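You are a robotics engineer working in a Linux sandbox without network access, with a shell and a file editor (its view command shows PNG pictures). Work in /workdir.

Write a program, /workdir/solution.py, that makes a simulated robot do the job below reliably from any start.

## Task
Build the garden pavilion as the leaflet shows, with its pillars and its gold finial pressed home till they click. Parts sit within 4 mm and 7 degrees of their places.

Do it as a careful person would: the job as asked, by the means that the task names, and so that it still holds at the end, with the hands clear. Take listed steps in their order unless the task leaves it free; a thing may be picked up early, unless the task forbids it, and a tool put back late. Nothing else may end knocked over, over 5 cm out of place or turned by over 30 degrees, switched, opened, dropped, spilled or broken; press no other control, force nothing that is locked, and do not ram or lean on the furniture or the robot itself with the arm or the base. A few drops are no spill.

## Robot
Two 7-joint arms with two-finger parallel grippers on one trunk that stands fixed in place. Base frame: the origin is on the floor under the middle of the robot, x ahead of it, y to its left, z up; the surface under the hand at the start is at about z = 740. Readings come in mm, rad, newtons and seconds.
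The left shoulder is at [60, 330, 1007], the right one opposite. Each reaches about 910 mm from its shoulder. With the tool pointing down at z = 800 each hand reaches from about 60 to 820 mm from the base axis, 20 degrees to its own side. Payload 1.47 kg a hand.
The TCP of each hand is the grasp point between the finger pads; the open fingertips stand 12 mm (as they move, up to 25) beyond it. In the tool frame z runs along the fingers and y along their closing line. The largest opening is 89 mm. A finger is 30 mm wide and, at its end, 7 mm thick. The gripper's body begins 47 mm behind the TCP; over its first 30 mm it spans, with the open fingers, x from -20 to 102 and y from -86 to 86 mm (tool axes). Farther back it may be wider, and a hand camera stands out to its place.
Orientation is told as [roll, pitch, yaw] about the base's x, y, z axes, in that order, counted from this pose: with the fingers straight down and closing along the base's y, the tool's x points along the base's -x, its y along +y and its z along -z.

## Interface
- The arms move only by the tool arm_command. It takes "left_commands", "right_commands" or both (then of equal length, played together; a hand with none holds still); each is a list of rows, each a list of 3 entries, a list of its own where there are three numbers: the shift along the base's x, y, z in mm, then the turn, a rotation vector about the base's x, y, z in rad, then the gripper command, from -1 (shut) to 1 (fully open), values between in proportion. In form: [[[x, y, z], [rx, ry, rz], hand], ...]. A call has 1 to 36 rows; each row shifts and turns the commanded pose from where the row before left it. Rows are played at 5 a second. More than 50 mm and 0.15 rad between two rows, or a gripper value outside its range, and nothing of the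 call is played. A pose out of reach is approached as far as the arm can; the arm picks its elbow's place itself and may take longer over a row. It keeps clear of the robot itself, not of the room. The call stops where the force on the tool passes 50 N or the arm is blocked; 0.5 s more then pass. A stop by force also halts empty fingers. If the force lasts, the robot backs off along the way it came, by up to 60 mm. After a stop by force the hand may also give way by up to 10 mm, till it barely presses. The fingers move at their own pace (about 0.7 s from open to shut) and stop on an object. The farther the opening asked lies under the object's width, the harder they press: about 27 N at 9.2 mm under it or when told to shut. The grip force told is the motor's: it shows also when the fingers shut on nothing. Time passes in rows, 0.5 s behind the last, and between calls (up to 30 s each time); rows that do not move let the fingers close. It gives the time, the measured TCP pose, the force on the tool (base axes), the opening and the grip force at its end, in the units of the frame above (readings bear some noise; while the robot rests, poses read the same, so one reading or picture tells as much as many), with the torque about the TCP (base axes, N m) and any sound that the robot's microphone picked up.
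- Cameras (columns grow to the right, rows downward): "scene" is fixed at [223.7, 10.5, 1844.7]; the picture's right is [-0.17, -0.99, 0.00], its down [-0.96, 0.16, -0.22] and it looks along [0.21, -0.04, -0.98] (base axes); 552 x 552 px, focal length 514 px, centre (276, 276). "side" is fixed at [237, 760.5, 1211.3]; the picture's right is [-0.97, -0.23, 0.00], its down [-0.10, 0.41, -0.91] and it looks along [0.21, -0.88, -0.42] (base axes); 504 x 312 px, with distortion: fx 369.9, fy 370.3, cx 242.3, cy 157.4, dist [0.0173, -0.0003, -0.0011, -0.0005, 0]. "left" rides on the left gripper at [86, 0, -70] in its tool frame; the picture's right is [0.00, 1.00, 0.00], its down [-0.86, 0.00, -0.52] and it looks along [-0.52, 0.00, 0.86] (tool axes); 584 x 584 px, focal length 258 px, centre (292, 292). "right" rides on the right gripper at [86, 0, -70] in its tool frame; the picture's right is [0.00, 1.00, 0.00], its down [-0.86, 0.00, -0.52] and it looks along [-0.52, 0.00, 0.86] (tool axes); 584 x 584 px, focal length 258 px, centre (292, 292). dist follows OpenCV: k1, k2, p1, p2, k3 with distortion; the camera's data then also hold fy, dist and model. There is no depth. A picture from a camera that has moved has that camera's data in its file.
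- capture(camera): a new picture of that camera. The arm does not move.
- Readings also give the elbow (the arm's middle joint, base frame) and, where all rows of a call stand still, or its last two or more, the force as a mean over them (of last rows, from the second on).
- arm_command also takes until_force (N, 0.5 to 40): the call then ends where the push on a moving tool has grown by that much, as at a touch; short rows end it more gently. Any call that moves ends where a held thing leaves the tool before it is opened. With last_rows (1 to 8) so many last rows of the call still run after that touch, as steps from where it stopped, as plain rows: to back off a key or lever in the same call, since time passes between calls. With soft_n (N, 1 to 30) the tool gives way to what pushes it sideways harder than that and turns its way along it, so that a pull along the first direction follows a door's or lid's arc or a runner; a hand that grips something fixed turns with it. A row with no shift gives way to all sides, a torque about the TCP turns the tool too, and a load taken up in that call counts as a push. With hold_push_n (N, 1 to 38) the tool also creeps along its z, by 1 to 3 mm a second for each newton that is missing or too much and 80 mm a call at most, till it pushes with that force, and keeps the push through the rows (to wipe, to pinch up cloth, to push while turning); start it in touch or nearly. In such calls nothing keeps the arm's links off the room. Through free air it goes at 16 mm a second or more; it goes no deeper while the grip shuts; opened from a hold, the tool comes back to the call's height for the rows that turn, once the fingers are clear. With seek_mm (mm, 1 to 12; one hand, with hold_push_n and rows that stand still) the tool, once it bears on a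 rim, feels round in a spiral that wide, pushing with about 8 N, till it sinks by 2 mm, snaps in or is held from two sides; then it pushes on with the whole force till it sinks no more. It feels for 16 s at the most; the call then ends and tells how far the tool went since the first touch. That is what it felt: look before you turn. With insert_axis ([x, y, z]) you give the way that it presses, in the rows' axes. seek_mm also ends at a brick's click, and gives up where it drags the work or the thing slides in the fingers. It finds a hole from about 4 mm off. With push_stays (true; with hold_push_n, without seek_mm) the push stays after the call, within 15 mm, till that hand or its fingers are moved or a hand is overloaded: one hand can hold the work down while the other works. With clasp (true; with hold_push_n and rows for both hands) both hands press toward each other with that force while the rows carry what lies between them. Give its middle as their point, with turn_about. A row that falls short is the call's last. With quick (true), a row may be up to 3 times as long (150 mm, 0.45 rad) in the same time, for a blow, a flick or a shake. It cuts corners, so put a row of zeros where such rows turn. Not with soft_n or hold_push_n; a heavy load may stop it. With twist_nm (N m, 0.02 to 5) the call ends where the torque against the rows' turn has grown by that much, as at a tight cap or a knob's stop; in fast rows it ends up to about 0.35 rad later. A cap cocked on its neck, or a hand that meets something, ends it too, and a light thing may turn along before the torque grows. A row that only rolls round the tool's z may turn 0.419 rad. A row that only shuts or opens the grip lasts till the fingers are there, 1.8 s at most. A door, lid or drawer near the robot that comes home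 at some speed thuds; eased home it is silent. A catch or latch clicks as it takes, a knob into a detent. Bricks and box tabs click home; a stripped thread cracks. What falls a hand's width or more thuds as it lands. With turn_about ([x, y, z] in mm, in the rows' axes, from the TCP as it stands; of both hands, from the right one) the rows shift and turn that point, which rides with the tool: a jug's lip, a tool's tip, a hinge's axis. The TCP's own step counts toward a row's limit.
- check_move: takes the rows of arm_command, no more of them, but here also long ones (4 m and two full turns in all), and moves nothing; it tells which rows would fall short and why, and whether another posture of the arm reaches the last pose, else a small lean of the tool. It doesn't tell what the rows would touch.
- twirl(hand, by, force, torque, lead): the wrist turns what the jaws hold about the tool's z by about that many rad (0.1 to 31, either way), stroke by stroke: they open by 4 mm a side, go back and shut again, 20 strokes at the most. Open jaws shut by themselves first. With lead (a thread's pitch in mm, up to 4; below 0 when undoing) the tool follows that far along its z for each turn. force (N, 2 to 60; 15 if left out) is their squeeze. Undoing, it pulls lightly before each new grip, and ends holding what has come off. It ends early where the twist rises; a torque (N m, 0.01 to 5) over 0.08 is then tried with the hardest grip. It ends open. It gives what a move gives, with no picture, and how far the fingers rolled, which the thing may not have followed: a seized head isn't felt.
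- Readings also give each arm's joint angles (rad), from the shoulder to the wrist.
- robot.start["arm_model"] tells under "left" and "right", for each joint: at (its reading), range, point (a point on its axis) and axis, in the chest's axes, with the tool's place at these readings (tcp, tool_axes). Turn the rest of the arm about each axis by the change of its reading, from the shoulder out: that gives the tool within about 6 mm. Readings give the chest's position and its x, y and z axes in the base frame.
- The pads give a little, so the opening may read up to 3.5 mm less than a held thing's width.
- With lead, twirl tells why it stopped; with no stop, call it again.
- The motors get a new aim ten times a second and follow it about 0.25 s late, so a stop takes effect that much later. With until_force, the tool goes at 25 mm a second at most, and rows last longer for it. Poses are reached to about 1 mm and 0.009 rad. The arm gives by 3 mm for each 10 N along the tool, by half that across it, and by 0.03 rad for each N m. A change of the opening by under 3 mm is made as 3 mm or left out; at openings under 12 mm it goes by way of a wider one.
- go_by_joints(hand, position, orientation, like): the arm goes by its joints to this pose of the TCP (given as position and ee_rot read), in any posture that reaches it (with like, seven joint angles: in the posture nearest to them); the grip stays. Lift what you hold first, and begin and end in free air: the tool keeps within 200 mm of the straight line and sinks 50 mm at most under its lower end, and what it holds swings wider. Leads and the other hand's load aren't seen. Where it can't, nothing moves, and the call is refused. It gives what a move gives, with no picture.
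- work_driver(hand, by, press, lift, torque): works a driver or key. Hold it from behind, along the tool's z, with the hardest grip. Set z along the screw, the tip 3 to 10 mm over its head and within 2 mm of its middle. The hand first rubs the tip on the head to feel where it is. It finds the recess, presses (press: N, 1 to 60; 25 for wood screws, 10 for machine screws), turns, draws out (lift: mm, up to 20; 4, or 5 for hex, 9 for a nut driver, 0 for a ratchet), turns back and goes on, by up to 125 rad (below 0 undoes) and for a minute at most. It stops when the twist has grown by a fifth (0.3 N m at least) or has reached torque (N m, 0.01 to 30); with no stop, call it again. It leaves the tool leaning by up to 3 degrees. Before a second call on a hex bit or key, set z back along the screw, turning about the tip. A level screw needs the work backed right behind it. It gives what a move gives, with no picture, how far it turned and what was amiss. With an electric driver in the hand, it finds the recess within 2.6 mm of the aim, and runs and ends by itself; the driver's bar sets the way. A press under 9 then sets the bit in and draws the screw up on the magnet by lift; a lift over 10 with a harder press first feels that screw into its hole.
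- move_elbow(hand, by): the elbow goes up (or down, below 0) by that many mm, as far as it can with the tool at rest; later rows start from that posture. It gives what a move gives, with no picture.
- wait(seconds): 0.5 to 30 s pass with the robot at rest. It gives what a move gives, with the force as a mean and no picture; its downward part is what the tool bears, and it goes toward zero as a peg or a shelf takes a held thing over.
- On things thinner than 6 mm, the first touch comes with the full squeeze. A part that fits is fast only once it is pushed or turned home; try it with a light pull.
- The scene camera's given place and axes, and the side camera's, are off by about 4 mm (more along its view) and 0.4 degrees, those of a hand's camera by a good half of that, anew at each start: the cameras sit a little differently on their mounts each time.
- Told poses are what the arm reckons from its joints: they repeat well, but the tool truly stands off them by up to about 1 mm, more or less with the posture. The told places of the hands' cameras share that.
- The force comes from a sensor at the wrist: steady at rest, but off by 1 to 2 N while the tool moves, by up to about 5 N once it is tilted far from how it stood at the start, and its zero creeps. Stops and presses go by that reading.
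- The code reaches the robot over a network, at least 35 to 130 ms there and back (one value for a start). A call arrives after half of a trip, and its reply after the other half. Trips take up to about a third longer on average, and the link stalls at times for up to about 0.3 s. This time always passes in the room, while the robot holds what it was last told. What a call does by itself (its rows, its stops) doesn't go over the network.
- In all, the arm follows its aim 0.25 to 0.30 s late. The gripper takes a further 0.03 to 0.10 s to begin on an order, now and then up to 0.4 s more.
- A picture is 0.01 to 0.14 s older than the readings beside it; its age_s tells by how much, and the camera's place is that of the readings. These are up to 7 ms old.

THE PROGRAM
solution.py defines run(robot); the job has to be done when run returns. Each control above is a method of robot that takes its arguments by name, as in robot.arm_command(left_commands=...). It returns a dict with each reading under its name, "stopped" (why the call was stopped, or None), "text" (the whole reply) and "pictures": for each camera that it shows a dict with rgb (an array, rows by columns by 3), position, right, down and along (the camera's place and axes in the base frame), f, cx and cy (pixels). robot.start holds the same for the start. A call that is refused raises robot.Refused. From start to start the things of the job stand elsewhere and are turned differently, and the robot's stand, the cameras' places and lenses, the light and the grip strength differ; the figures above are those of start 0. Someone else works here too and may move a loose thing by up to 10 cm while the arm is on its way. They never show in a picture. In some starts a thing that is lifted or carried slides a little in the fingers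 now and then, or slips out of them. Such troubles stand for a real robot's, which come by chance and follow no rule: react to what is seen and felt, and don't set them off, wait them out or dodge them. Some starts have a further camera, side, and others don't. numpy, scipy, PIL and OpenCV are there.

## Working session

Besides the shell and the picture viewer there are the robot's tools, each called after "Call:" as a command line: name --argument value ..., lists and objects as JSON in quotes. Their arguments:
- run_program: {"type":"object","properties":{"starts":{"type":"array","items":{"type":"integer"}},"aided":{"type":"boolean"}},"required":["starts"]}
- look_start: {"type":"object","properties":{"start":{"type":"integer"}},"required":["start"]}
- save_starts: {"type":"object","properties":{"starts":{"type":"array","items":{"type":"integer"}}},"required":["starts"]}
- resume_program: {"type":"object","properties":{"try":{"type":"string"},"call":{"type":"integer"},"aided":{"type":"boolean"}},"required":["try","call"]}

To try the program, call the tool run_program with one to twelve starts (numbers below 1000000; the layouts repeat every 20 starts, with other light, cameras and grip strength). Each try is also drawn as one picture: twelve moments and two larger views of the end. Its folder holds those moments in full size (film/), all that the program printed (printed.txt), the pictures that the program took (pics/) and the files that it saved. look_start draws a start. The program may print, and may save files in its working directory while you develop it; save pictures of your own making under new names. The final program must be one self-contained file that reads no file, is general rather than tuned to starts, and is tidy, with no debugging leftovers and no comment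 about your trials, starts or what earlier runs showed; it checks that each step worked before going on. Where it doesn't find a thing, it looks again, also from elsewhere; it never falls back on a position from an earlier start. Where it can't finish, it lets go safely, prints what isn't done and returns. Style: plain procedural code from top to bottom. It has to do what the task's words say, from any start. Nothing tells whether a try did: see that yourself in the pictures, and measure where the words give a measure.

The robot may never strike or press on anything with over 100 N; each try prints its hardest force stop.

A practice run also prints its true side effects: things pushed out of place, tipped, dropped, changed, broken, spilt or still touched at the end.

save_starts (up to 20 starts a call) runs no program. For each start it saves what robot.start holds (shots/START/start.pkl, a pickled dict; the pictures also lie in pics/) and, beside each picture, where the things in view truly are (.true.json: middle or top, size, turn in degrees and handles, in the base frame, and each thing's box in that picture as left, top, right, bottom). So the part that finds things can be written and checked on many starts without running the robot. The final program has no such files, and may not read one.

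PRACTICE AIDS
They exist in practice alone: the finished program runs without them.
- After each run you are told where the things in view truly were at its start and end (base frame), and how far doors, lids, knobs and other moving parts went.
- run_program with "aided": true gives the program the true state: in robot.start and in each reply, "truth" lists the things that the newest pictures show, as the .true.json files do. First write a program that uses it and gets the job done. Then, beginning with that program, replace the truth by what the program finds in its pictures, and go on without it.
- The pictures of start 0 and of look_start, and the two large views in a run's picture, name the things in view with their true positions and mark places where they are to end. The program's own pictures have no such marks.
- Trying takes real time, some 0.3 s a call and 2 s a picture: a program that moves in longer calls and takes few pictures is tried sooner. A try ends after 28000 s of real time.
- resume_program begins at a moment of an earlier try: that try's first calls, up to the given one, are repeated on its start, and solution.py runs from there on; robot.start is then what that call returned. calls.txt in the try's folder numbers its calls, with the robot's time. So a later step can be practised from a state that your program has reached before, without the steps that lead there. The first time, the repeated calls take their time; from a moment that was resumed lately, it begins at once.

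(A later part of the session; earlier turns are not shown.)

```bash
cd /workdir && ls . src dev runs && cat src/00_head.py src/10_geometry.py src/20_kit.py
```

```text
.:
dev
pics
runs
shots
show.py
solution.py
src
start0
tr.py

dev:
base.py
cal0.pkl
cal0.py
col.py
data0.py
fit0.py
head.py
hooks.py
t_find.py
vis.py

runs:
002_start0
003_start0
004_start0
005_start0
006_start0

src:
00_head.py
10_geometry.py
20_kit.py
30_vision.py
"""Builds the garden pavilion in the order of its leaflet.

The hand cameras are calibrated on the terrace. Parts are found by their colour and measured by
fitting their edges. Each part is looked at again before it is gripped and once it is in the
fingers, lowered into its place by feel, and checked there. Lengths are in mm, angles in rad.
"""
from itertools import product
from types import SimpleNamespace as Record

import cv2
import numpy as np
from numpy.linalg import norm
from scipy import ndimage
from scipy.spatial.transform import Rotation

PI = np.pi
DEG = PI / 180
UP = np.array([0.0, 0.0, 1.0])

job = Record()  # the robot, its hands, the parts found so far and the height of the bench


class Trouble(Exception):
    """A step did not work."""


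# ---------------------------------------------------------------- geometry


def frame(p=(0, 0, 0), turn=(0, 0, 0)):
    """A 4 x 4 pose from a position and a rotation vector."""
    T = np.eye(4)
    T[:3, :3] = cv2.Rodrigues(np.array(turn, float))[0]
    T[:3, 3] = p
    return T


def yawed(angle, p=(0, 0, 0)):
    return frame(p, (0, 0, angle))


def inv(T):
    U = np.eye(4)
    U[:3, :3] = T[:3, :3].T
    U[:3, 3] = -T[:3, 3] @ T[:3, :3]
    return U


def apply(T, points):
    return np.asarray(points, float) @ T[:3, :3].T + T[:3, 3]


def shifted(T, by):
    U = T.copy()
    U[:3, 3] += by
    return U


def raised(T, by):
    return shifted(T, (0, 0, by))


def turn_between(A, B):
    """The rotation vector, in base axes, that takes pose A's axes to pose B's."""
    return Rotation.from_matrix(B[:3, :3] @ A[:3, :3].T).as_rotvec()


def heading(v):
    return np.arctan2(v[1], v[0])


def bearing(angle):
    return np.array([np.cos(angle), np.sin(angle), 0.0])


def lean(T):
    """The angle between a pose's z axis and the vertical."""
    return np.arccos(np.clip(T[2, 2], -1, 1))


def ramp(x, zero, one):
    return np.clip((x - zero) / (one - zero), 0, 1)


def wrap(angle, period=2 * PI):
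    return (angle + period / 2) % period - period / 2


def box(x, y, z):
    """A box from its (low, high) ranges; a single number stands for a range about zero."""
    ends = np.array([(-r, r) if np.isscalar(r) else r for r in (x, y, z)], float)
    return dict(form="box", mid=ends.mean(1), half=np.abs(ends[:, 1] - ends[:, 0]) / 2)


def rod(radius, z, x=0, y=0, foot=None):
    """An upright cylinder; with another radius at its foot, a cone."""
    return dict(box((x - radius, x + radius), (y - radius, y + radius), z), form="rod", foot=foot or radius)


def ring(radius, z, x=0, y=0):
    """A level circle on a surface, such as the mouth of a hole."""
    return dict(rod(radius, (z, z), x, y), form="ring")


def cord(radius, points):
    """A thin round rib through the points."""
    return dict(form="cord", radius=radius, points=np.asarray(points, float))


def outline(shape, eye):
    """Points and tangents along the edges of a shape as seen from the eye."""
    if shape["form"] == "cord":
        along = np.gradient(shape["points"], axis=0)
        across = np.cross(along, eye - shape["points"])
        across *= shape["radius"] / norm(across, axis=1)[:, None]
        return np.vstack([shape["points"] + across, shape["points"] - across]), np.vstack([along, along])
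    mid, half = shape["mid"], shape["half"]
    points, tangents, lines = [], [], []
    if shape["form"] == "box":
        for axis, a, b in product(range(3), (-1, 1), (-1, 1)):
            lines.append([mid + np.roll([end, a, b], axis) * half for end in (-1, 1)])
    else:
        ends = [(mid + half[2] * UP, half[0]), (mid - half[2] * UP, shape["foot"])]
        a = np.linspace(0, 2 * PI, int(20 + 2.5 * half[0]), endpoint=False)
        for centre, radius in ends[:2 if half[2] else 1]:
            points.append(centre + radius * np.c_[np.cos(a), np.sin(a), 0 * a])
            tangents.append(np.c_[-np.sin(a), np.cos(a), 0 * a])
        if half[2]:
            to_eye = eye - ends[0][0]
            grazing = (half[0] + (half[0] - shape["foot"]) * to_eye[2] / (2 * half[2])) / (norm(to_eye[:2]) + 1e-9)
            for side in (-1, 1) if abs(grazing) < 0.9 else ():
                out = bearing(heading(to_eye) + side * np.arccos(grazing))
                lines.append([centre + radius * out for centre, radius in ends])
    for start, end in lines:
        n = int(min(norm(end - start) * 0.35, 24))
        points.append(start + np.outer((np.arange(n) + 0.5) / max(n, 1), end - start))
        tangents.append(np.tile(end - start, (n, 1)))
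    return np.vstack(points), np.vstack(tangents)


def solid(shapes):
    """The boxes and cylinders that fill the shapes; a cone becomes a pile of discs."""
    solids = []
    for shape in shapes:
        if shape["form"] == "rod" and abs(shape["foot"] - shape["half"][0]) > 0.01:
            z = shape["mid"][2] + np.linspace(-1, 1, 5) * shape["half"][2]
            r = np.linspace(shape["foot"], shape["half"][0], 5)
            solids += [rod(min(r[i:i + 2]), z[i:i + 2]) for i in range(4)]
        elif shape["form"] in ("box", "rod"):
            solids.append(shape)
    return solids


def hidden_by(shapes, points, eye, grow):
    """Which points lie in or behind the shapes, each grown by so many mm."""
    hidden = np.zeros(len(points), bool)
    rays = eye - points
    rays[np.abs(rays) < 1e-9] = 1e-9
    for shape in shapes:
        rel, half = points - shape["mid"], shape["half"] + grow
        a, b = (-half - rel) / rays, (half - rel) / rays
        enter, leave = np.minimum(a, b), np.maximum(a, b)
        if shape["form"] == "rod":
            flat = (rays[:, :2] ** 2).sum(1)
            nearest = -(rel[:, :2] * rays[:, :2]).sum(1) / flat
            chord = nearest ** 2 - ((rel[:, :2] ** 2).sum(1) - half[0] ** 2) / flat
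            chord = np.sign(chord) * np.sqrt(np.abs(chord))
            enter[:, :2], leave[:, :2] = (nearest - chord)[:, None], (nearest + chord)[:, None]
        hidden |= np.maximum(enter.max(1), 0) < np.minimum(leave.min(1), 1)
    return hidden


def gap_to(shapes, points):
    """How far each point lies outside the shapes; below zero inside."""
    best = np.full(len(points), np.inf)
    for shape in shapes:
        rel = np.abs(points - shape["mid"])
        out = rel - shape["half"]
        if shape["form"] == "rod":
            out = np.c_[np.hypot(rel[:, 0], rel[:, 1]) - shape["half"][0], out[:, 2]]
        best = np.minimum(best, norm(np.maximum(out, 0), axis=1) + np.minimum(out.max(1), 0))
    return best


def skin(shapes, step):
    """Points spread over the surfaces of the shapes."""
    points = []
    for shape in shapes:
        grid = np.stack(np.meshgrid(*[np.linspace(-1, 1, int(2 * h / step) + 2) for h in shape["half"]]), -1)
        grid = grid[np.abs(grid).max(-1) == 1]
        if shape["form"] == "rod":
            grid[:, :2] *= (np.abs(grid[:, :2]).max(1) / (norm(grid[:, :2], axis=1) + 1e-9))[:, None]
        points.append(shape["mid"] + grid * shape["half"])
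    return np.vstack(points)


# ---------------------------------------------------------------- the kit and the gripper

DECK = 24  # height of the terrace's floor
BAY = 50  # pillars and grooves stand this far from the terrace's middle; its steps face its -x
SIDES = (1, -1)
CORNERS = list(product(SIDES, SIDES))


def kind(colour, edges, folds, width=0, face=(0, 0, 0), tips=0, sink=0, bulk=(), paint=None, rests=(), flips=False):
    """Describes a kind of part, upright in its own frame.

    edges are the shapes that show in a picture, bulk is what else it fills, and paint lists the
    shapes that bear its colour. It looks the same folds times in a turn (0: round), and also upside
    down if it flips. The fingers close along its y on a face (half length, bottom, top) of this width,
    their tips best at the height tips. It sinks so far into its place. rests are the turns that lay it
    down in the other ways that it can lie.
    """
    solids = solid(edges) + list(bulk)
    points = skin(solids, 5)
    painted = solid(paint or edges)
    inside = skin([dict(s, half=np.maximum(s["half"] - 1.5, 0.1)) for s in painted], 3)
    around = skin([dict(s, half=s["half"] + 5) for s in solids], 4)
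    around = around[(gap_to(solids, around) > 4) & (gap_to(painted, around) < 10)]
    pick = np.random.default_rng(0).permutation
    return Record(colour=colour, edges=edges, solids=solids, points=points, inside=pick(inside)[:120],
                  around=pick(around)[:160], middle=(points.min(0) + points.max(0)) / 2,
                  radius=norm(np.ptp(points, axis=0)) / 2, folds=folds, flips=flips, width=width, face=face,
                  tips=tips, sink=sink, rests=[(0, 0, 0), *rests])


def ridges(inner, outer, heights):
    """The four gold ribs that run down a roof's diagonals."""
    u = np.linspace(0, 1, 14)
    r = inner + (outer - inner) * u
    z = np.polyval(np.polyfit(np.linspace(0, 1, 4), heights, 3), u)
    return [cord(1.1, np.c_[a * r, b * r, z]) for a, b in CORNERS]


def beam(colour):
    return kind(colour, [box(68, 6.9, (0, 11))] + [ring(3.4, z, s * BAY) for s in SIDES for z in (0, 11)],
                folds=2, flips=True, width=14, face=(68, 0, 11), tips=1.5, sink=20, rests=[(PI / 2, 0, 0)])


LARGE_SLOPES = [box(82, 82, (19, 23)), box(62, 62, (23, 28)), box(48, 48, (28, 34)), box(37, 37, (34, 41)),
                box(27, 27, (41, 49.5))]
SMALL_SLOPES = [box(56, 56, (9, 14)), box(40, 40, (14, 19)), box(29, 29, (19, 24)), box(20, 20, (24, 30)),
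                box(12, 12, (30, 38))]
KIT = {
    "terrace": kind("grey", [box(73.8, 73.8, (7, DECK)), box(82, 82, (0, 7)), rod(2.5, (DECK, 31))]
                    + [ring(4.8, DECK, a * BAY, b * BAY) for a, b in CORNERS]
                    + [box(29.8, (a * BAY + b * 3, a * BAY + b * 5.75), (DECK, 29.8)) for a, b in CORNERS]
                    + [box((BAY + s * 3, BAY + s * 5.75), 29.8, (DECK, 29.8)) for s in SIDES],
                    folds=1, bulk=[box((-106, -74), 30, (0, 8)), box((-96, -74), 30, (8, 16)),
                                   box((-86, -74), 30, (16, 22))],
                    paint=[box(74, 74, (21, DECK)), box(82, 82, (4, 7)), box((-106, -82), 30, (4, 7))]),
    "table": kind("grey", [rod(16.9, (18.6, 27.8)), rod(7, (0, 18.6), foot=8.8)], folds=0, width=34,
                  face=(0, 18.6, 28), tips=15, sink=7, rests=[(0, 66 * DEG, 0), (0, PI, 0)]),
    "pillar": kind("red", [rod(7.4, (0, 85)), rod(2.55, (85, 116.7)), rod(4.1, (-11.8, 0))], folds=0, width=15,
                   face=(0, 0, 85), tips=62, sink=12, paint=[rod(7.4, (0, 85))], rests=[(0, PI / 2, 0)]),
    "railing": kind("red", [box(41.4, 2.25, (0, 34))], folds=2, flips=True, width=4.8, face=(41, 0, 34), tips=20,
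                    sink=6, rests=[(PI / 2, 0, 0)],
                    paint=[box(41.4, 2.3, (29.5, 34)), box(41.4, 2.3, (0, 4.5))]
                    + [box((s * 37, s * 41.4), 2.3, (0, 34)) for s in SIDES]),
    "capital": kind("gold", [rod(10.8, (0, 12), foot=9.3), ring(3.1, 12), ring(3.1, 0)], folds=0, width=21,
                    face=(0, 0, 12), tips=1.5, sink=32, rests=[(0, 83 * DEG, 0), (0, PI, 0)]),
    "blue beam": beam("blue"),
    "green beam": beam("green"),
    "large roof": kind("teal", [box(19.7, 19.7, (49.6, 64.8))] + ridges(29, 79, (47.6, 36.8, 30.2, 32.6)), folds=4,
                       width=40, face=(20, 50, 65), tips=52, sink=18, paint=LARGE_SLOPES,
                       bulk=LARGE_SLOPES + [box(42.3, 42.3, (0, 19))]),
    "window storey": kind("red", [box(25, (s * 20.7, s * 25), (0, 30)) for s in SIDES]
                          + [box((s * 20.7, s * 25), 25, (0, 30)) for s in SIDES], folds=4, flips=True, width=50,
                          face=(25, 0, 30), tips=10, sink=15, rests=[(0, PI / 2, 0)]),
    "small roof": kind("teal", [rod(9, (41, 53)), rod(2.3, (53, 60))] + ridges(13, 53, (37.8, 27, 20, 20)), folds=4,
                       width=18, face=(0, 41, 53), tips=42.5, sink=9, paint=SMALL_SLOPES,
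                       bulk=SMALL_SLOPES + [box(20, 20, (0, 9))]),
    "finial": kind("gold", [rod(9.45, (0, 11.8), foot=9), rod(4.4, (11.8, 17.5), foot=9.45),
                            rod(0.8, (21.8, 31), foot=6.4)], folds=0, width=19, face=(0, 0, 12), tips=1.5, sink=7,
                   bulk=[rod(4.4, (17.5, 21.8))], rests=[(0, PI / 2, 0)]),
}
KIT["green beam"].sink = 9
CLICKING = ("pillar", "finial")

WIDEST = 88.9
DOWN = frame(turn=(0, PI, 0))  # the tool's axes at zero roll, pitch and yaw
MOUNT = frame((85.8, 0, -70.2), (0, -0.5439, 0)) @ yawed(PI / 2)  # the camera's nominal pose on the tool
PALM = [box(23, 54, (-80, -47)), box(32, 54, (-120, -80)), box(38, 50, (-150, -120)), rod(48, (-290, -150)),
        box((-60, -30), 18, (-122, -83)), box((30, 55), 7, (-128, -98)), box((55, 75), 7, (-112, -85))]
CAMERA_BODY = box((69, 104), 15, (-103, -66))


def fingertip(opening):
    """How far beyond the TCP the fingers end; they swing on an arc."""
    return np.sqrt(54.7 ** 2 - (35 - (WIDEST - opening) / 2) ** 2) - 30


def fingers(opening):
    tip, half = fingertip(opening), opening / 2
    return [shape for s in SIDES for shape in (
        box(16, (s * half, s * (half + 7)), (tip - 42, tip - 2.5)),
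        box(13.5, (s * half, s * (half + 7)), (tip - 3, tip)),
        box(9, (s * half, s * (half + 12)), (tip - 42, tip - 7.5)),
        box(14, (s * (half + 2), s * (half + 22)), (tip - 60, tip - 42)),
        box(13, (s * (half / 2 + 6), s * (half + 48)), (-85, tip - 58)))]
```

```bash
cd /workdir && cat src/30_vision.py dev/hooks.py dev/t_find.py dev/data0.py
```

```text
# ---------------------------------------------------------------- pictures


def project(view, points):
    """Pixels of points in the base frame; those behind the camera land far outside the picture."""
    local = apply(inv(view.camera), points)
    return local[..., :2] / np.maximum(local[..., 2:], 1e-3) * view.f + view.centre


def sample(image, pixels, method=cv2.INTER_LINEAR):
    pixels = np.clip(pixels, -9, 9999).astype(np.float32)
    return cv2.remap(image, pixels[..., 0], pixels[..., 1], method)


def colour_map(view, colour):
    """For each pixel, from 0 to 1, how well it has the colour."""
    if colour not in view.maps:
        rgb = (cv2.GaussianBlur(view.rgb.astype(np.float32), (0, 0), 0.6) + 4) / (view.hand.grey + 4)
        rg, gb = np.log(rgb[..., 0] / rgb[..., 1]), np.log(rgb[..., 1] / rgb[..., 2])
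        view.maps = {name: value.astype(np.float32) for name, value in dict(
            grey=ramp(np.hypot(rg, gb), 0.2, 0.12) * ramp(rgb[..., 1], 0.25, 0.4),
            gold=ramp(gb - 1.7 * rg, 0.06, 0.2) * ramp(rg, 0, 0.08),
            red=ramp(rg - gb, 0.03, 0.25) * ramp(rg, 0.15, 0.3),
            green=ramp(rg, -0.08, -0.2) * ramp(gb + 0.5 * rg, 0, 0.06),
            teal=ramp(rg, -0.05, -0.15) * ramp(gb + 0.5 * rg, 0.1, 0.03) * ramp(gb, -0.15, -0.05),
            blue=ramp(gb, -0.1, -0.25)).items()}
    return view.maps[colour]


def in_sight(view, points, own):
    """Which points show in the picture, clear of the hand and of all parts but the own ones."""
    pixels = project(view, points)
    seen = (pixels.min(1) > 6) & (pixels[:, 0] < view.rgb.shape[1] - 7) & (pixels[:, 1] < view.rgb.shape[0] - 7)
    holds_it = any(part is view.load for part in own)
    screens = [(fingers(view.opening) + PALM, view.tool, 0.4 if holds_it else 1.5)]
    for part in job.parts:
        if not any(part is other for other in own):
            pose = view.tool @ view.load_pose if part is view.load else part.pose
            screens.append((part.kind.solids, pose, 6 if "roof" in part.name else 1))
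    for shapes, pose, margin in screens:
        back = inv(pose)
        seen[seen] = ~hidden_by(shapes, apply(back, points[seen]), apply(back, view.camera[:3, 3]), margin)
    return seen


def visible_edges(view, group):
    """Points on the visible edges of a group of (part, pose), their pixels and their normals there."""
    eye = view.camera[:3, 3]
    points, tangents = [], []
    for part, pose in group:
        for shape in part.kind.edges:
            p, t = outline(shape, apply(inv(pose), eye))
            points.append(apply(pose, p))
            tangents.append(t @ pose[:3, :3].T)
    points, tangents = np.vstack(points), np.vstack(tangents)
    seen = in_sight(view, points, [part for part, _ in group])
    for part, pose in group:
        seen[seen] = ~hidden_by(part.kind.solids, apply(inv(pose), points[seen]), apply(inv(pose), eye), -0.05)
    points, tangents = points[seen], tangents[seen]
    pixels = project(view, points)
    along = project(view, points + 1e-3 * tangents) - pixels
    return points, pixels, along[:, ::-1] * (1, -1) / (norm(along, axis=1)[:, None] + 1e-12)


def edge_profiles(view, pixels, normals, span):
    """Across each edge, in half pixels: the offsets, the slope of the light and its contrast."""
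    offsets = np.arange(-span - 1, span + 1.1, 0.5)
    line = pixels[:, None] + offsets[:, None] * normals[:, None]
    along = (normals[:, ::-1] * (1, -1))[:, None]
    light = sum(sample(view.light, line + k * along, cv2.INTER_CUBIC) for k in (-1, 0, 1)) / 3
    tone = np.maximum(light, 0.002) ** 0.45
    return offsets[1:-1], norm(light[:, 2:] - light[:, :-2], axis=2), norm(tone[:, 2:] - tone[:, :-2], axis=2)


def nearest_edges(view, pixels, normals, span):
    """How far along each normal the picture shows an edge, and how plain that is (0 to 1)."""
    offsets, slope, contrast = edge_profiles(view, pixels, normals, span)
    before, here, after, offsets = slope[:, :-2], slope[:, 1:-1], slope[:, 2:], offsets[1:-1]
    peaks = ((here > before) & (here >= after)) * contrast[:, 1:-1]
    best = np.arange(len(pixels)), (np.sqrt(peaks) * np.exp(-(offsets / span) ** 2)).argmax(1)
    between = (after - before)[best] / np.maximum((2 * here - before - after)[best], 1e-9)
    return offsets[best[1]] + 0.25 * np.clip(between, -1, 1), ramp(peaks[best], 0.012, 0.05)


def edge_motion(view, points, pixels, normals, about):
    """How far each edge moves along its normal with a shift and turn of the points in the frame about."""
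    arms = points - about[:3, 3]
    moves = [np.broadcast_to(axis, points.shape) for axis in about[:3, :3].T]
    moves += [np.cross(axis, arms) for axis in about[:3, :3].T]
    return np.array([((project(view, points + 1e-4 * m) - pixels) * normals).sum(1) * 1e4 for m in moves]).T


def robust_step(motion, offsets, weights, so_far, doubt, tolerance):
    """The change of the unknowns that puts most edges where they are seen, held back by the doubt."""
    step = np.zeros(len(doubt))
    for _ in range(6):
        w = weights / (1 + ((offsets - motion @ step) / tolerance) ** 2) ** 2
        step = np.linalg.solve(motion.T @ (motion * w[:, None]) + np.diag(doubt ** -2.0),
                               motion.T @ (w * offsets) - so_far / doubt ** 2)
    return step


def search_step(motion, contrast, so_far, doubt):
    """The change, within the doubt, that brings the most contrast under the edges."""
    contrast = ndimage.gaussian_filter1d(np.sqrt(np.minimum(contrast, 0.2)), 1.2, axis=1)
    contrast[:, [0, -1]] = contrast.mean(1)[:, None]
    rows, width = np.arange(len(contrast)), contrast.shape[1]
    steps = np.vstack([0 * doubt, job.random.normal(size=(1200, 6)) * doubt - so_far])
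    for spread in (0.4, 0.2, 0.1, 0.05, 0):
        columns = np.clip(np.rint(2 * steps @ motion.T) + width // 2, 0, width - 1).astype(int)
        score = contrast[rows, columns].mean(1) - 0.002 * (((steps + so_far) / doubt) ** 2).sum(1)
        best = steps[np.argsort(-score)[:15]]
        steps = np.vstack([best, np.repeat(best, 25, 0) + job.random.normal(size=(375, 6)) * doubt * spread])
    return steps[0]


def fit(group, views, doubt, axes=np.eye(4)):
    """Moves a group of (part, pose) as one onto the edges in the views.

    doubt tells how far the pose may be off along and about the axes. Returns the first part's
    new pose and the share of the edges that were found where they belong.
    """
    doubt = np.array(doubt, float)
    part, pose = group[0]
    about = shifted(axes, apply(pose, part.kind.middle) - axes[:3, 3])
    near = min(norm(view.camera[:3, 3] - about[:3, 3]) / view.f for view in views)
    wide = int(np.clip(2.5 * (doubt[:3].max() + doubt[3:].max() * part.kind.radius) / near, 3, 24))
    change, share = np.zeros(6), 0.0
    for span in [wide, wide // 2 + 2] * (wide > 3) + [2.5, 2, 2, 2]:
        moved = about @ frame(change[:3], change[3:]) @ inv(about)
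        motion, found = [], []
        for view in views:
            points, pixels, normals = visible_edges(view, [(p, moved @ T) for p, T in group])
            if len(points) > 5:
                motion.append(edge_motion(view, points, pixels, normals, moved @ about))
                found.append(edge_profiles(view, pixels, normals, span)[2] if span > 3
                             else np.column_stack(nearest_edges(view, pixels, normals, span)))
        if not found:
            return pose, 0.0
        motion, found = np.vstack(motion), np.vstack(found)
        if span > 3:
            some = job.random.permutation(len(found))[:500]
            change += search_step(motion[some], found[some], change, doubt)
        else:
            offsets, plain = found.T
            step = robust_step(motion, offsets, plain * min(4, 400 / len(plain)), change, doubt, span / 3)
            share = np.mean((np.abs(offsets - motion @ step) < 0.75) * plain)
            change += step
    result = about @ frame(change[:3], change[3:]) @ inv(about) @ pose
    dev_fit(group, views, doubt, axes, result, share, change)  #DEV
    return result, share


def colour_share(part, pose, views):
    """The share of the part's painted surface that shows its colour."""
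    points = apply(pose, part.kind.inside)
    values = [sample(colour_map(view, part.kind.colour), project(view, points)[None])[0][in_sight(view, points, [part])]
              for view in views]
    values = np.concatenate(values)
    return values.mean() if len(values) > 5 else 0.0


VOXEL = 2.0


def clear_of_hand(view):
    """A mask of the pixels that the hand and its load leave free."""
    if view.free is None:
        rows, columns = view.rgb.shape[:2]
        pixels = np.stack(np.meshgrid(np.arange(1.5, columns, 4), np.arange(1.5, rows, 4)), -1)
        rays = np.c_[(pixels.reshape(-1, 2) - view.centre) / view.f, np.ones(pixels.size // 2)]
        covered = np.zeros(len(rays), bool)
        screens = [(fingers(view.opening) + PALM, view.tool, 2)]
        if view.load:
            screens.append((view.load.kind.solids, view.tool @ view.load_pose, 5))
        for shapes, pose, margin in screens:
            camera = inv(pose) @ view.camera
            covered |= hidden_by(shapes, apply(camera, 400 * rays), camera[:3, 3], margin)
        view.free = cv2.resize(1 - covered.reshape(pixels.shape[:2]).astype(np.float32), (columns, rows))
    return view.free


def carve(colour, views, corner, size):
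    """A grid (z, y, x) that tells how far the views agree that the colour fills each voxel."""
    layers = [np.dstack([colour_map(view, colour) * clear_of_hand(view), clear_of_hand(view)]) for view in views]
    grid = np.zeros(size[::-1], np.float32)
    for k in range(size[2]):
        total = 0
        for view, layer in zip(views, layers):
            back = inv(view.camera)
            lens = np.array([[view.f, 0, view.centre[0]], [0, view.f, view.centre[1]], [0, 0, 1]])
            plane = lens @ np.c_[back[:3, :2] * VOXEL, apply(back, corner + k * VOXEL * UP)]
            total = total + cv2.warpPerspective(layer, plane, tuple(size[:2]),
                                                flags=cv2.INTER_LINEAR | cv2.WARP_INVERSE_MAP)
        grid[k] = (total[..., 0] / np.maximum(total[..., 1], 2)) ** 2
    return grid


def best_poses(kind, grid, corner, seeds):
    """For each way that the kind can lie, the pose through the seeds that fills the grid best."""
    def filled(turns, places, points):
        cells = np.rint((points @ turns.transpose(0, 2, 1) + (places - corner)[:, None]) / VOXEL).astype(int)
        return grid.take(np.ravel_multi_index(cells.T[::-1], grid.shape, mode="clip")).mean(0)

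    inside, around = kind.inside - kind.middle, kind.around - kind.middle
    results = []
    for rest in kind.rests:
        n = 900
        turns = (Rotation.from_rotvec(job.random.uniform(-PI, PI, (n, 1)) * UP) * Rotation.from_rotvec(rest)).as_matrix()
        places = job.random.choice(seeds, n) - np.einsum("nij,nj->ni", turns, job.random.choice(inside, n))
        lowest = job.bench - apply(frame(turn=rest), kind.points - kind.middle)[:, 2].min()
        places[::2, 2] = lowest + 4
        for spread in (6, 4, 3, 2, 1.5, 1, 0.6, 0):
            places[:, 2] = np.maximum(places[:, 2], lowest - 1)
            score = filled(turns, places, inside) - filled(turns, places, around)
            best = np.argsort(-score)[:12]
            top, noise = score[best[0]], job.random.normal(size=(300, 4)) * spread
            noise[::25] = 0
            places = np.repeat(places[best], 25, 0) + noise[:, :3]
            turns = Rotation.from_rotvec(noise[:, 3:] * UP * 1.5 / kind.radius).as_matrix() @ np.repeat(turns[best], 25, 0)
        pose = np.eye(4)
        pose[:3, :3], pose[:3, 3] = turns[0], places[0] - turns[0] @ kind.middle
        results.append((top, pose))
    return results


def new_part(name, pose):
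    return Record(name=name, kind=KIT[name], pose=pose, built=False, failures=0)


def middle_of(part):
    return apply(part.pose, part.kind.middle)


def find(names, views, centre, radius):
    """Adds to the known parts all others of these kinds that the views show round the centre."""
    corner = np.array([centre[0] - radius, centre[1] - radius, job.bench - 6])
    size = [int(2 * radius / VOXEL)] * 2 + [60]
    for colour in ("teal", "grey", "blue", "green", "red", "gold"):
        wanted = [name for name in names if KIT[name].colour == colour]
        if not wanted:
            continue
        grid = carve(colour, views, corner, size)
        cells = np.argwhere(grid > 0.55)
        labels = ndimage.label(ndimage.binary_dilation(grid.max(0) > 0.55, iterations=2))[0][cells[:, 1], cells[:, 2]]
        for label in np.unique(labels):
            seeds = corner + VOXEL * cells[labels == label][:, ::-1]
            fresh = job.parts
            while True:
                for part in fresh:
                    margin = 12 if "roof" in part.name else 7 if part.kind.colour == colour else 3
                    seeds = seeds[gap_to(part.kind.solids, apply(inv(part.pose), seeds)) > margin]
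                if len(seeds) < 50:
                    break
                guesses = [(score, name, pose) for name in wanted
                           for score, pose in best_poses(KIT[name], grid, corner, seeds)]
                floor = max(0.2, 0.7 * max(score for score, _, _ in guesses))
                checked = []
                for score, name, pose in guesses:
                    if score >= floor:
                        part = new_part(name, pose)
                        part.pose, share = fit([(part, pose)], views, (1.5, 1.5, 2, 0.03, 0.03, 0.04))
                        checked.append((share + score / 2, share, part))
                        note("  guess", name, round(score, 2), round(share, 2), part.pose[:3, 3], round(lean(part.pose) / DEG))  #DEV
                _, share, part = max(checked, key=lambda entry: entry[0], default=(0, 0, None))
                if share < 0.42:
                    break
                note("found", part.name, round(share, 2), part.pose[:3, 3], round(lean(part.pose) / DEG))  #DEV
                job.parts.append(part)
                fresh = [part]


import pickle, time, os
np.set_printoptions(suppress=True, precision=2, linewidth=200)
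DEV = Record(log=None, fits=[], views=[], calls=0, t0=time.time())
def note(*a):
    if DEV.log is None: DEV.log = open('log.txt', 'w')
    print(f'[{DEV.calls}]', *[round(float(x), 3) if isinstance(x, (float, np.floating)) else x for x in a], file=DEV.log, flush=True)
def dev_fit(group, views, doubt, axes, result, share, change):
    DEV.fits.append(dict(call=DEV.calls, group=[(id(p), p.name, T) for p, T in group], views=[v.index for v in views], cams=[(v.camera, v.tool) for v in views], doubt=doubt, axes=axes, result=result, share=share, change=change, parts=[(id(p), p.name, p.pose) for p in job.parts]))
def dev_view(view):
    view.index = len(DEV.views); view.call = DEV.calls; DEV.views.append(view)
    for v in DEV.views[:-24]: v.maps = {}; v.free = None
def dev_save():
    V = [dict(call=v.call, png=cv2.imencode('.png', v.rgb)[1], camera=v.camera, tool=v.tool, f=v.f, centre=v.centre, opening=v.opening, hand=v.hand.name, grey=v.hand.grey, load=v.load and (id(v.load), v.load.name), load_pose=v.load_pose) for v in DEV.views]
    pickle.dump(dict(views=V, fits=DEV.fits, bench=job.bench), open('dev.pkl', 'wb'))
from dev.data0 import P2,P3,P4,tag,tile
import sys
for f in('src/00_head.py','src/10_geometry.py','src/20_kit.py','src/30_vision.py','dev/hooks.py'): exec(open(f).read())
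DEV.log=sys.stdout
def mk(c):
    T=np.eye(4);T[:3,:3]=np.array([c['right'],c['down'],c['along']]).T;T[:3,3]=c['position']
    v=Record(camera=T,tool=T@inv(MOUNT),f=c['f'],centre=np.array([291.5,291.5]),rgb=c['rgb'],light=((c['rgb']/255.)**2.2).astype('f'),maps={},free=None,opening=88.7,load=None,load_pose=None,hand=Record(grey=np.array([156,150,132.])),index=0);return v
job.bench=740;job.random=np.random.default_rng(0);job.parts=[]
t=time.time()
find(['terrace'],[mk(c) for c in tag('terrace',P4)[:8:2]],(450,-100),300);print(time.time()-t)
names=[n for n in KIT if n!='terrace']
find(names,[mk(c) for c in tag('beam')+tag('pillar')[:4]],(500,100),250);print(time.time()-t)
find(names,[mk(c) for c in tag('sroof')+tag('lroof')[:4]],(500,-450),250);print(time.time()-t)
import sys;sys.path.insert(0,'/workdir/dev')
from base import *
from vis import *
np.set_printoptions(suppress=True,precision=2,linewidth=160)
CAL=pickle.load(open('/workdir/dev/cal0.pkl','rb'))
def corr(c,x):
    R=np.array([c['right'],c['down'],c['along']]).T;p=c['position']
    p=p+R@x[:3];R=R@rot(x[3:6]/1000)
    return dict(c,position=p+[0,0,764-x[9]],right=R[:,0],down=R[:,1],along=R[:,2])
P2=pickle.load(open('/workdir/runs/002_start0/pics.pkl','rb'))
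for i,c in enumerate(P2): c['hand']='right' if i<14 else 'left';c['tag']='p2'
P3=pickle.load(open('/workdir/runs/003_start0/pics.pkl','rb'));P4=pickle.load(open('/workdir/runs/004_start0/pics.pkl','rb'))
P2,P3,P4=[[corr(c,CAL[c['hand']]) for c in P] for P in(P2,P3,P4)]
def tag(t,P=P3): return [c for c in P if c['tag']==t]
```

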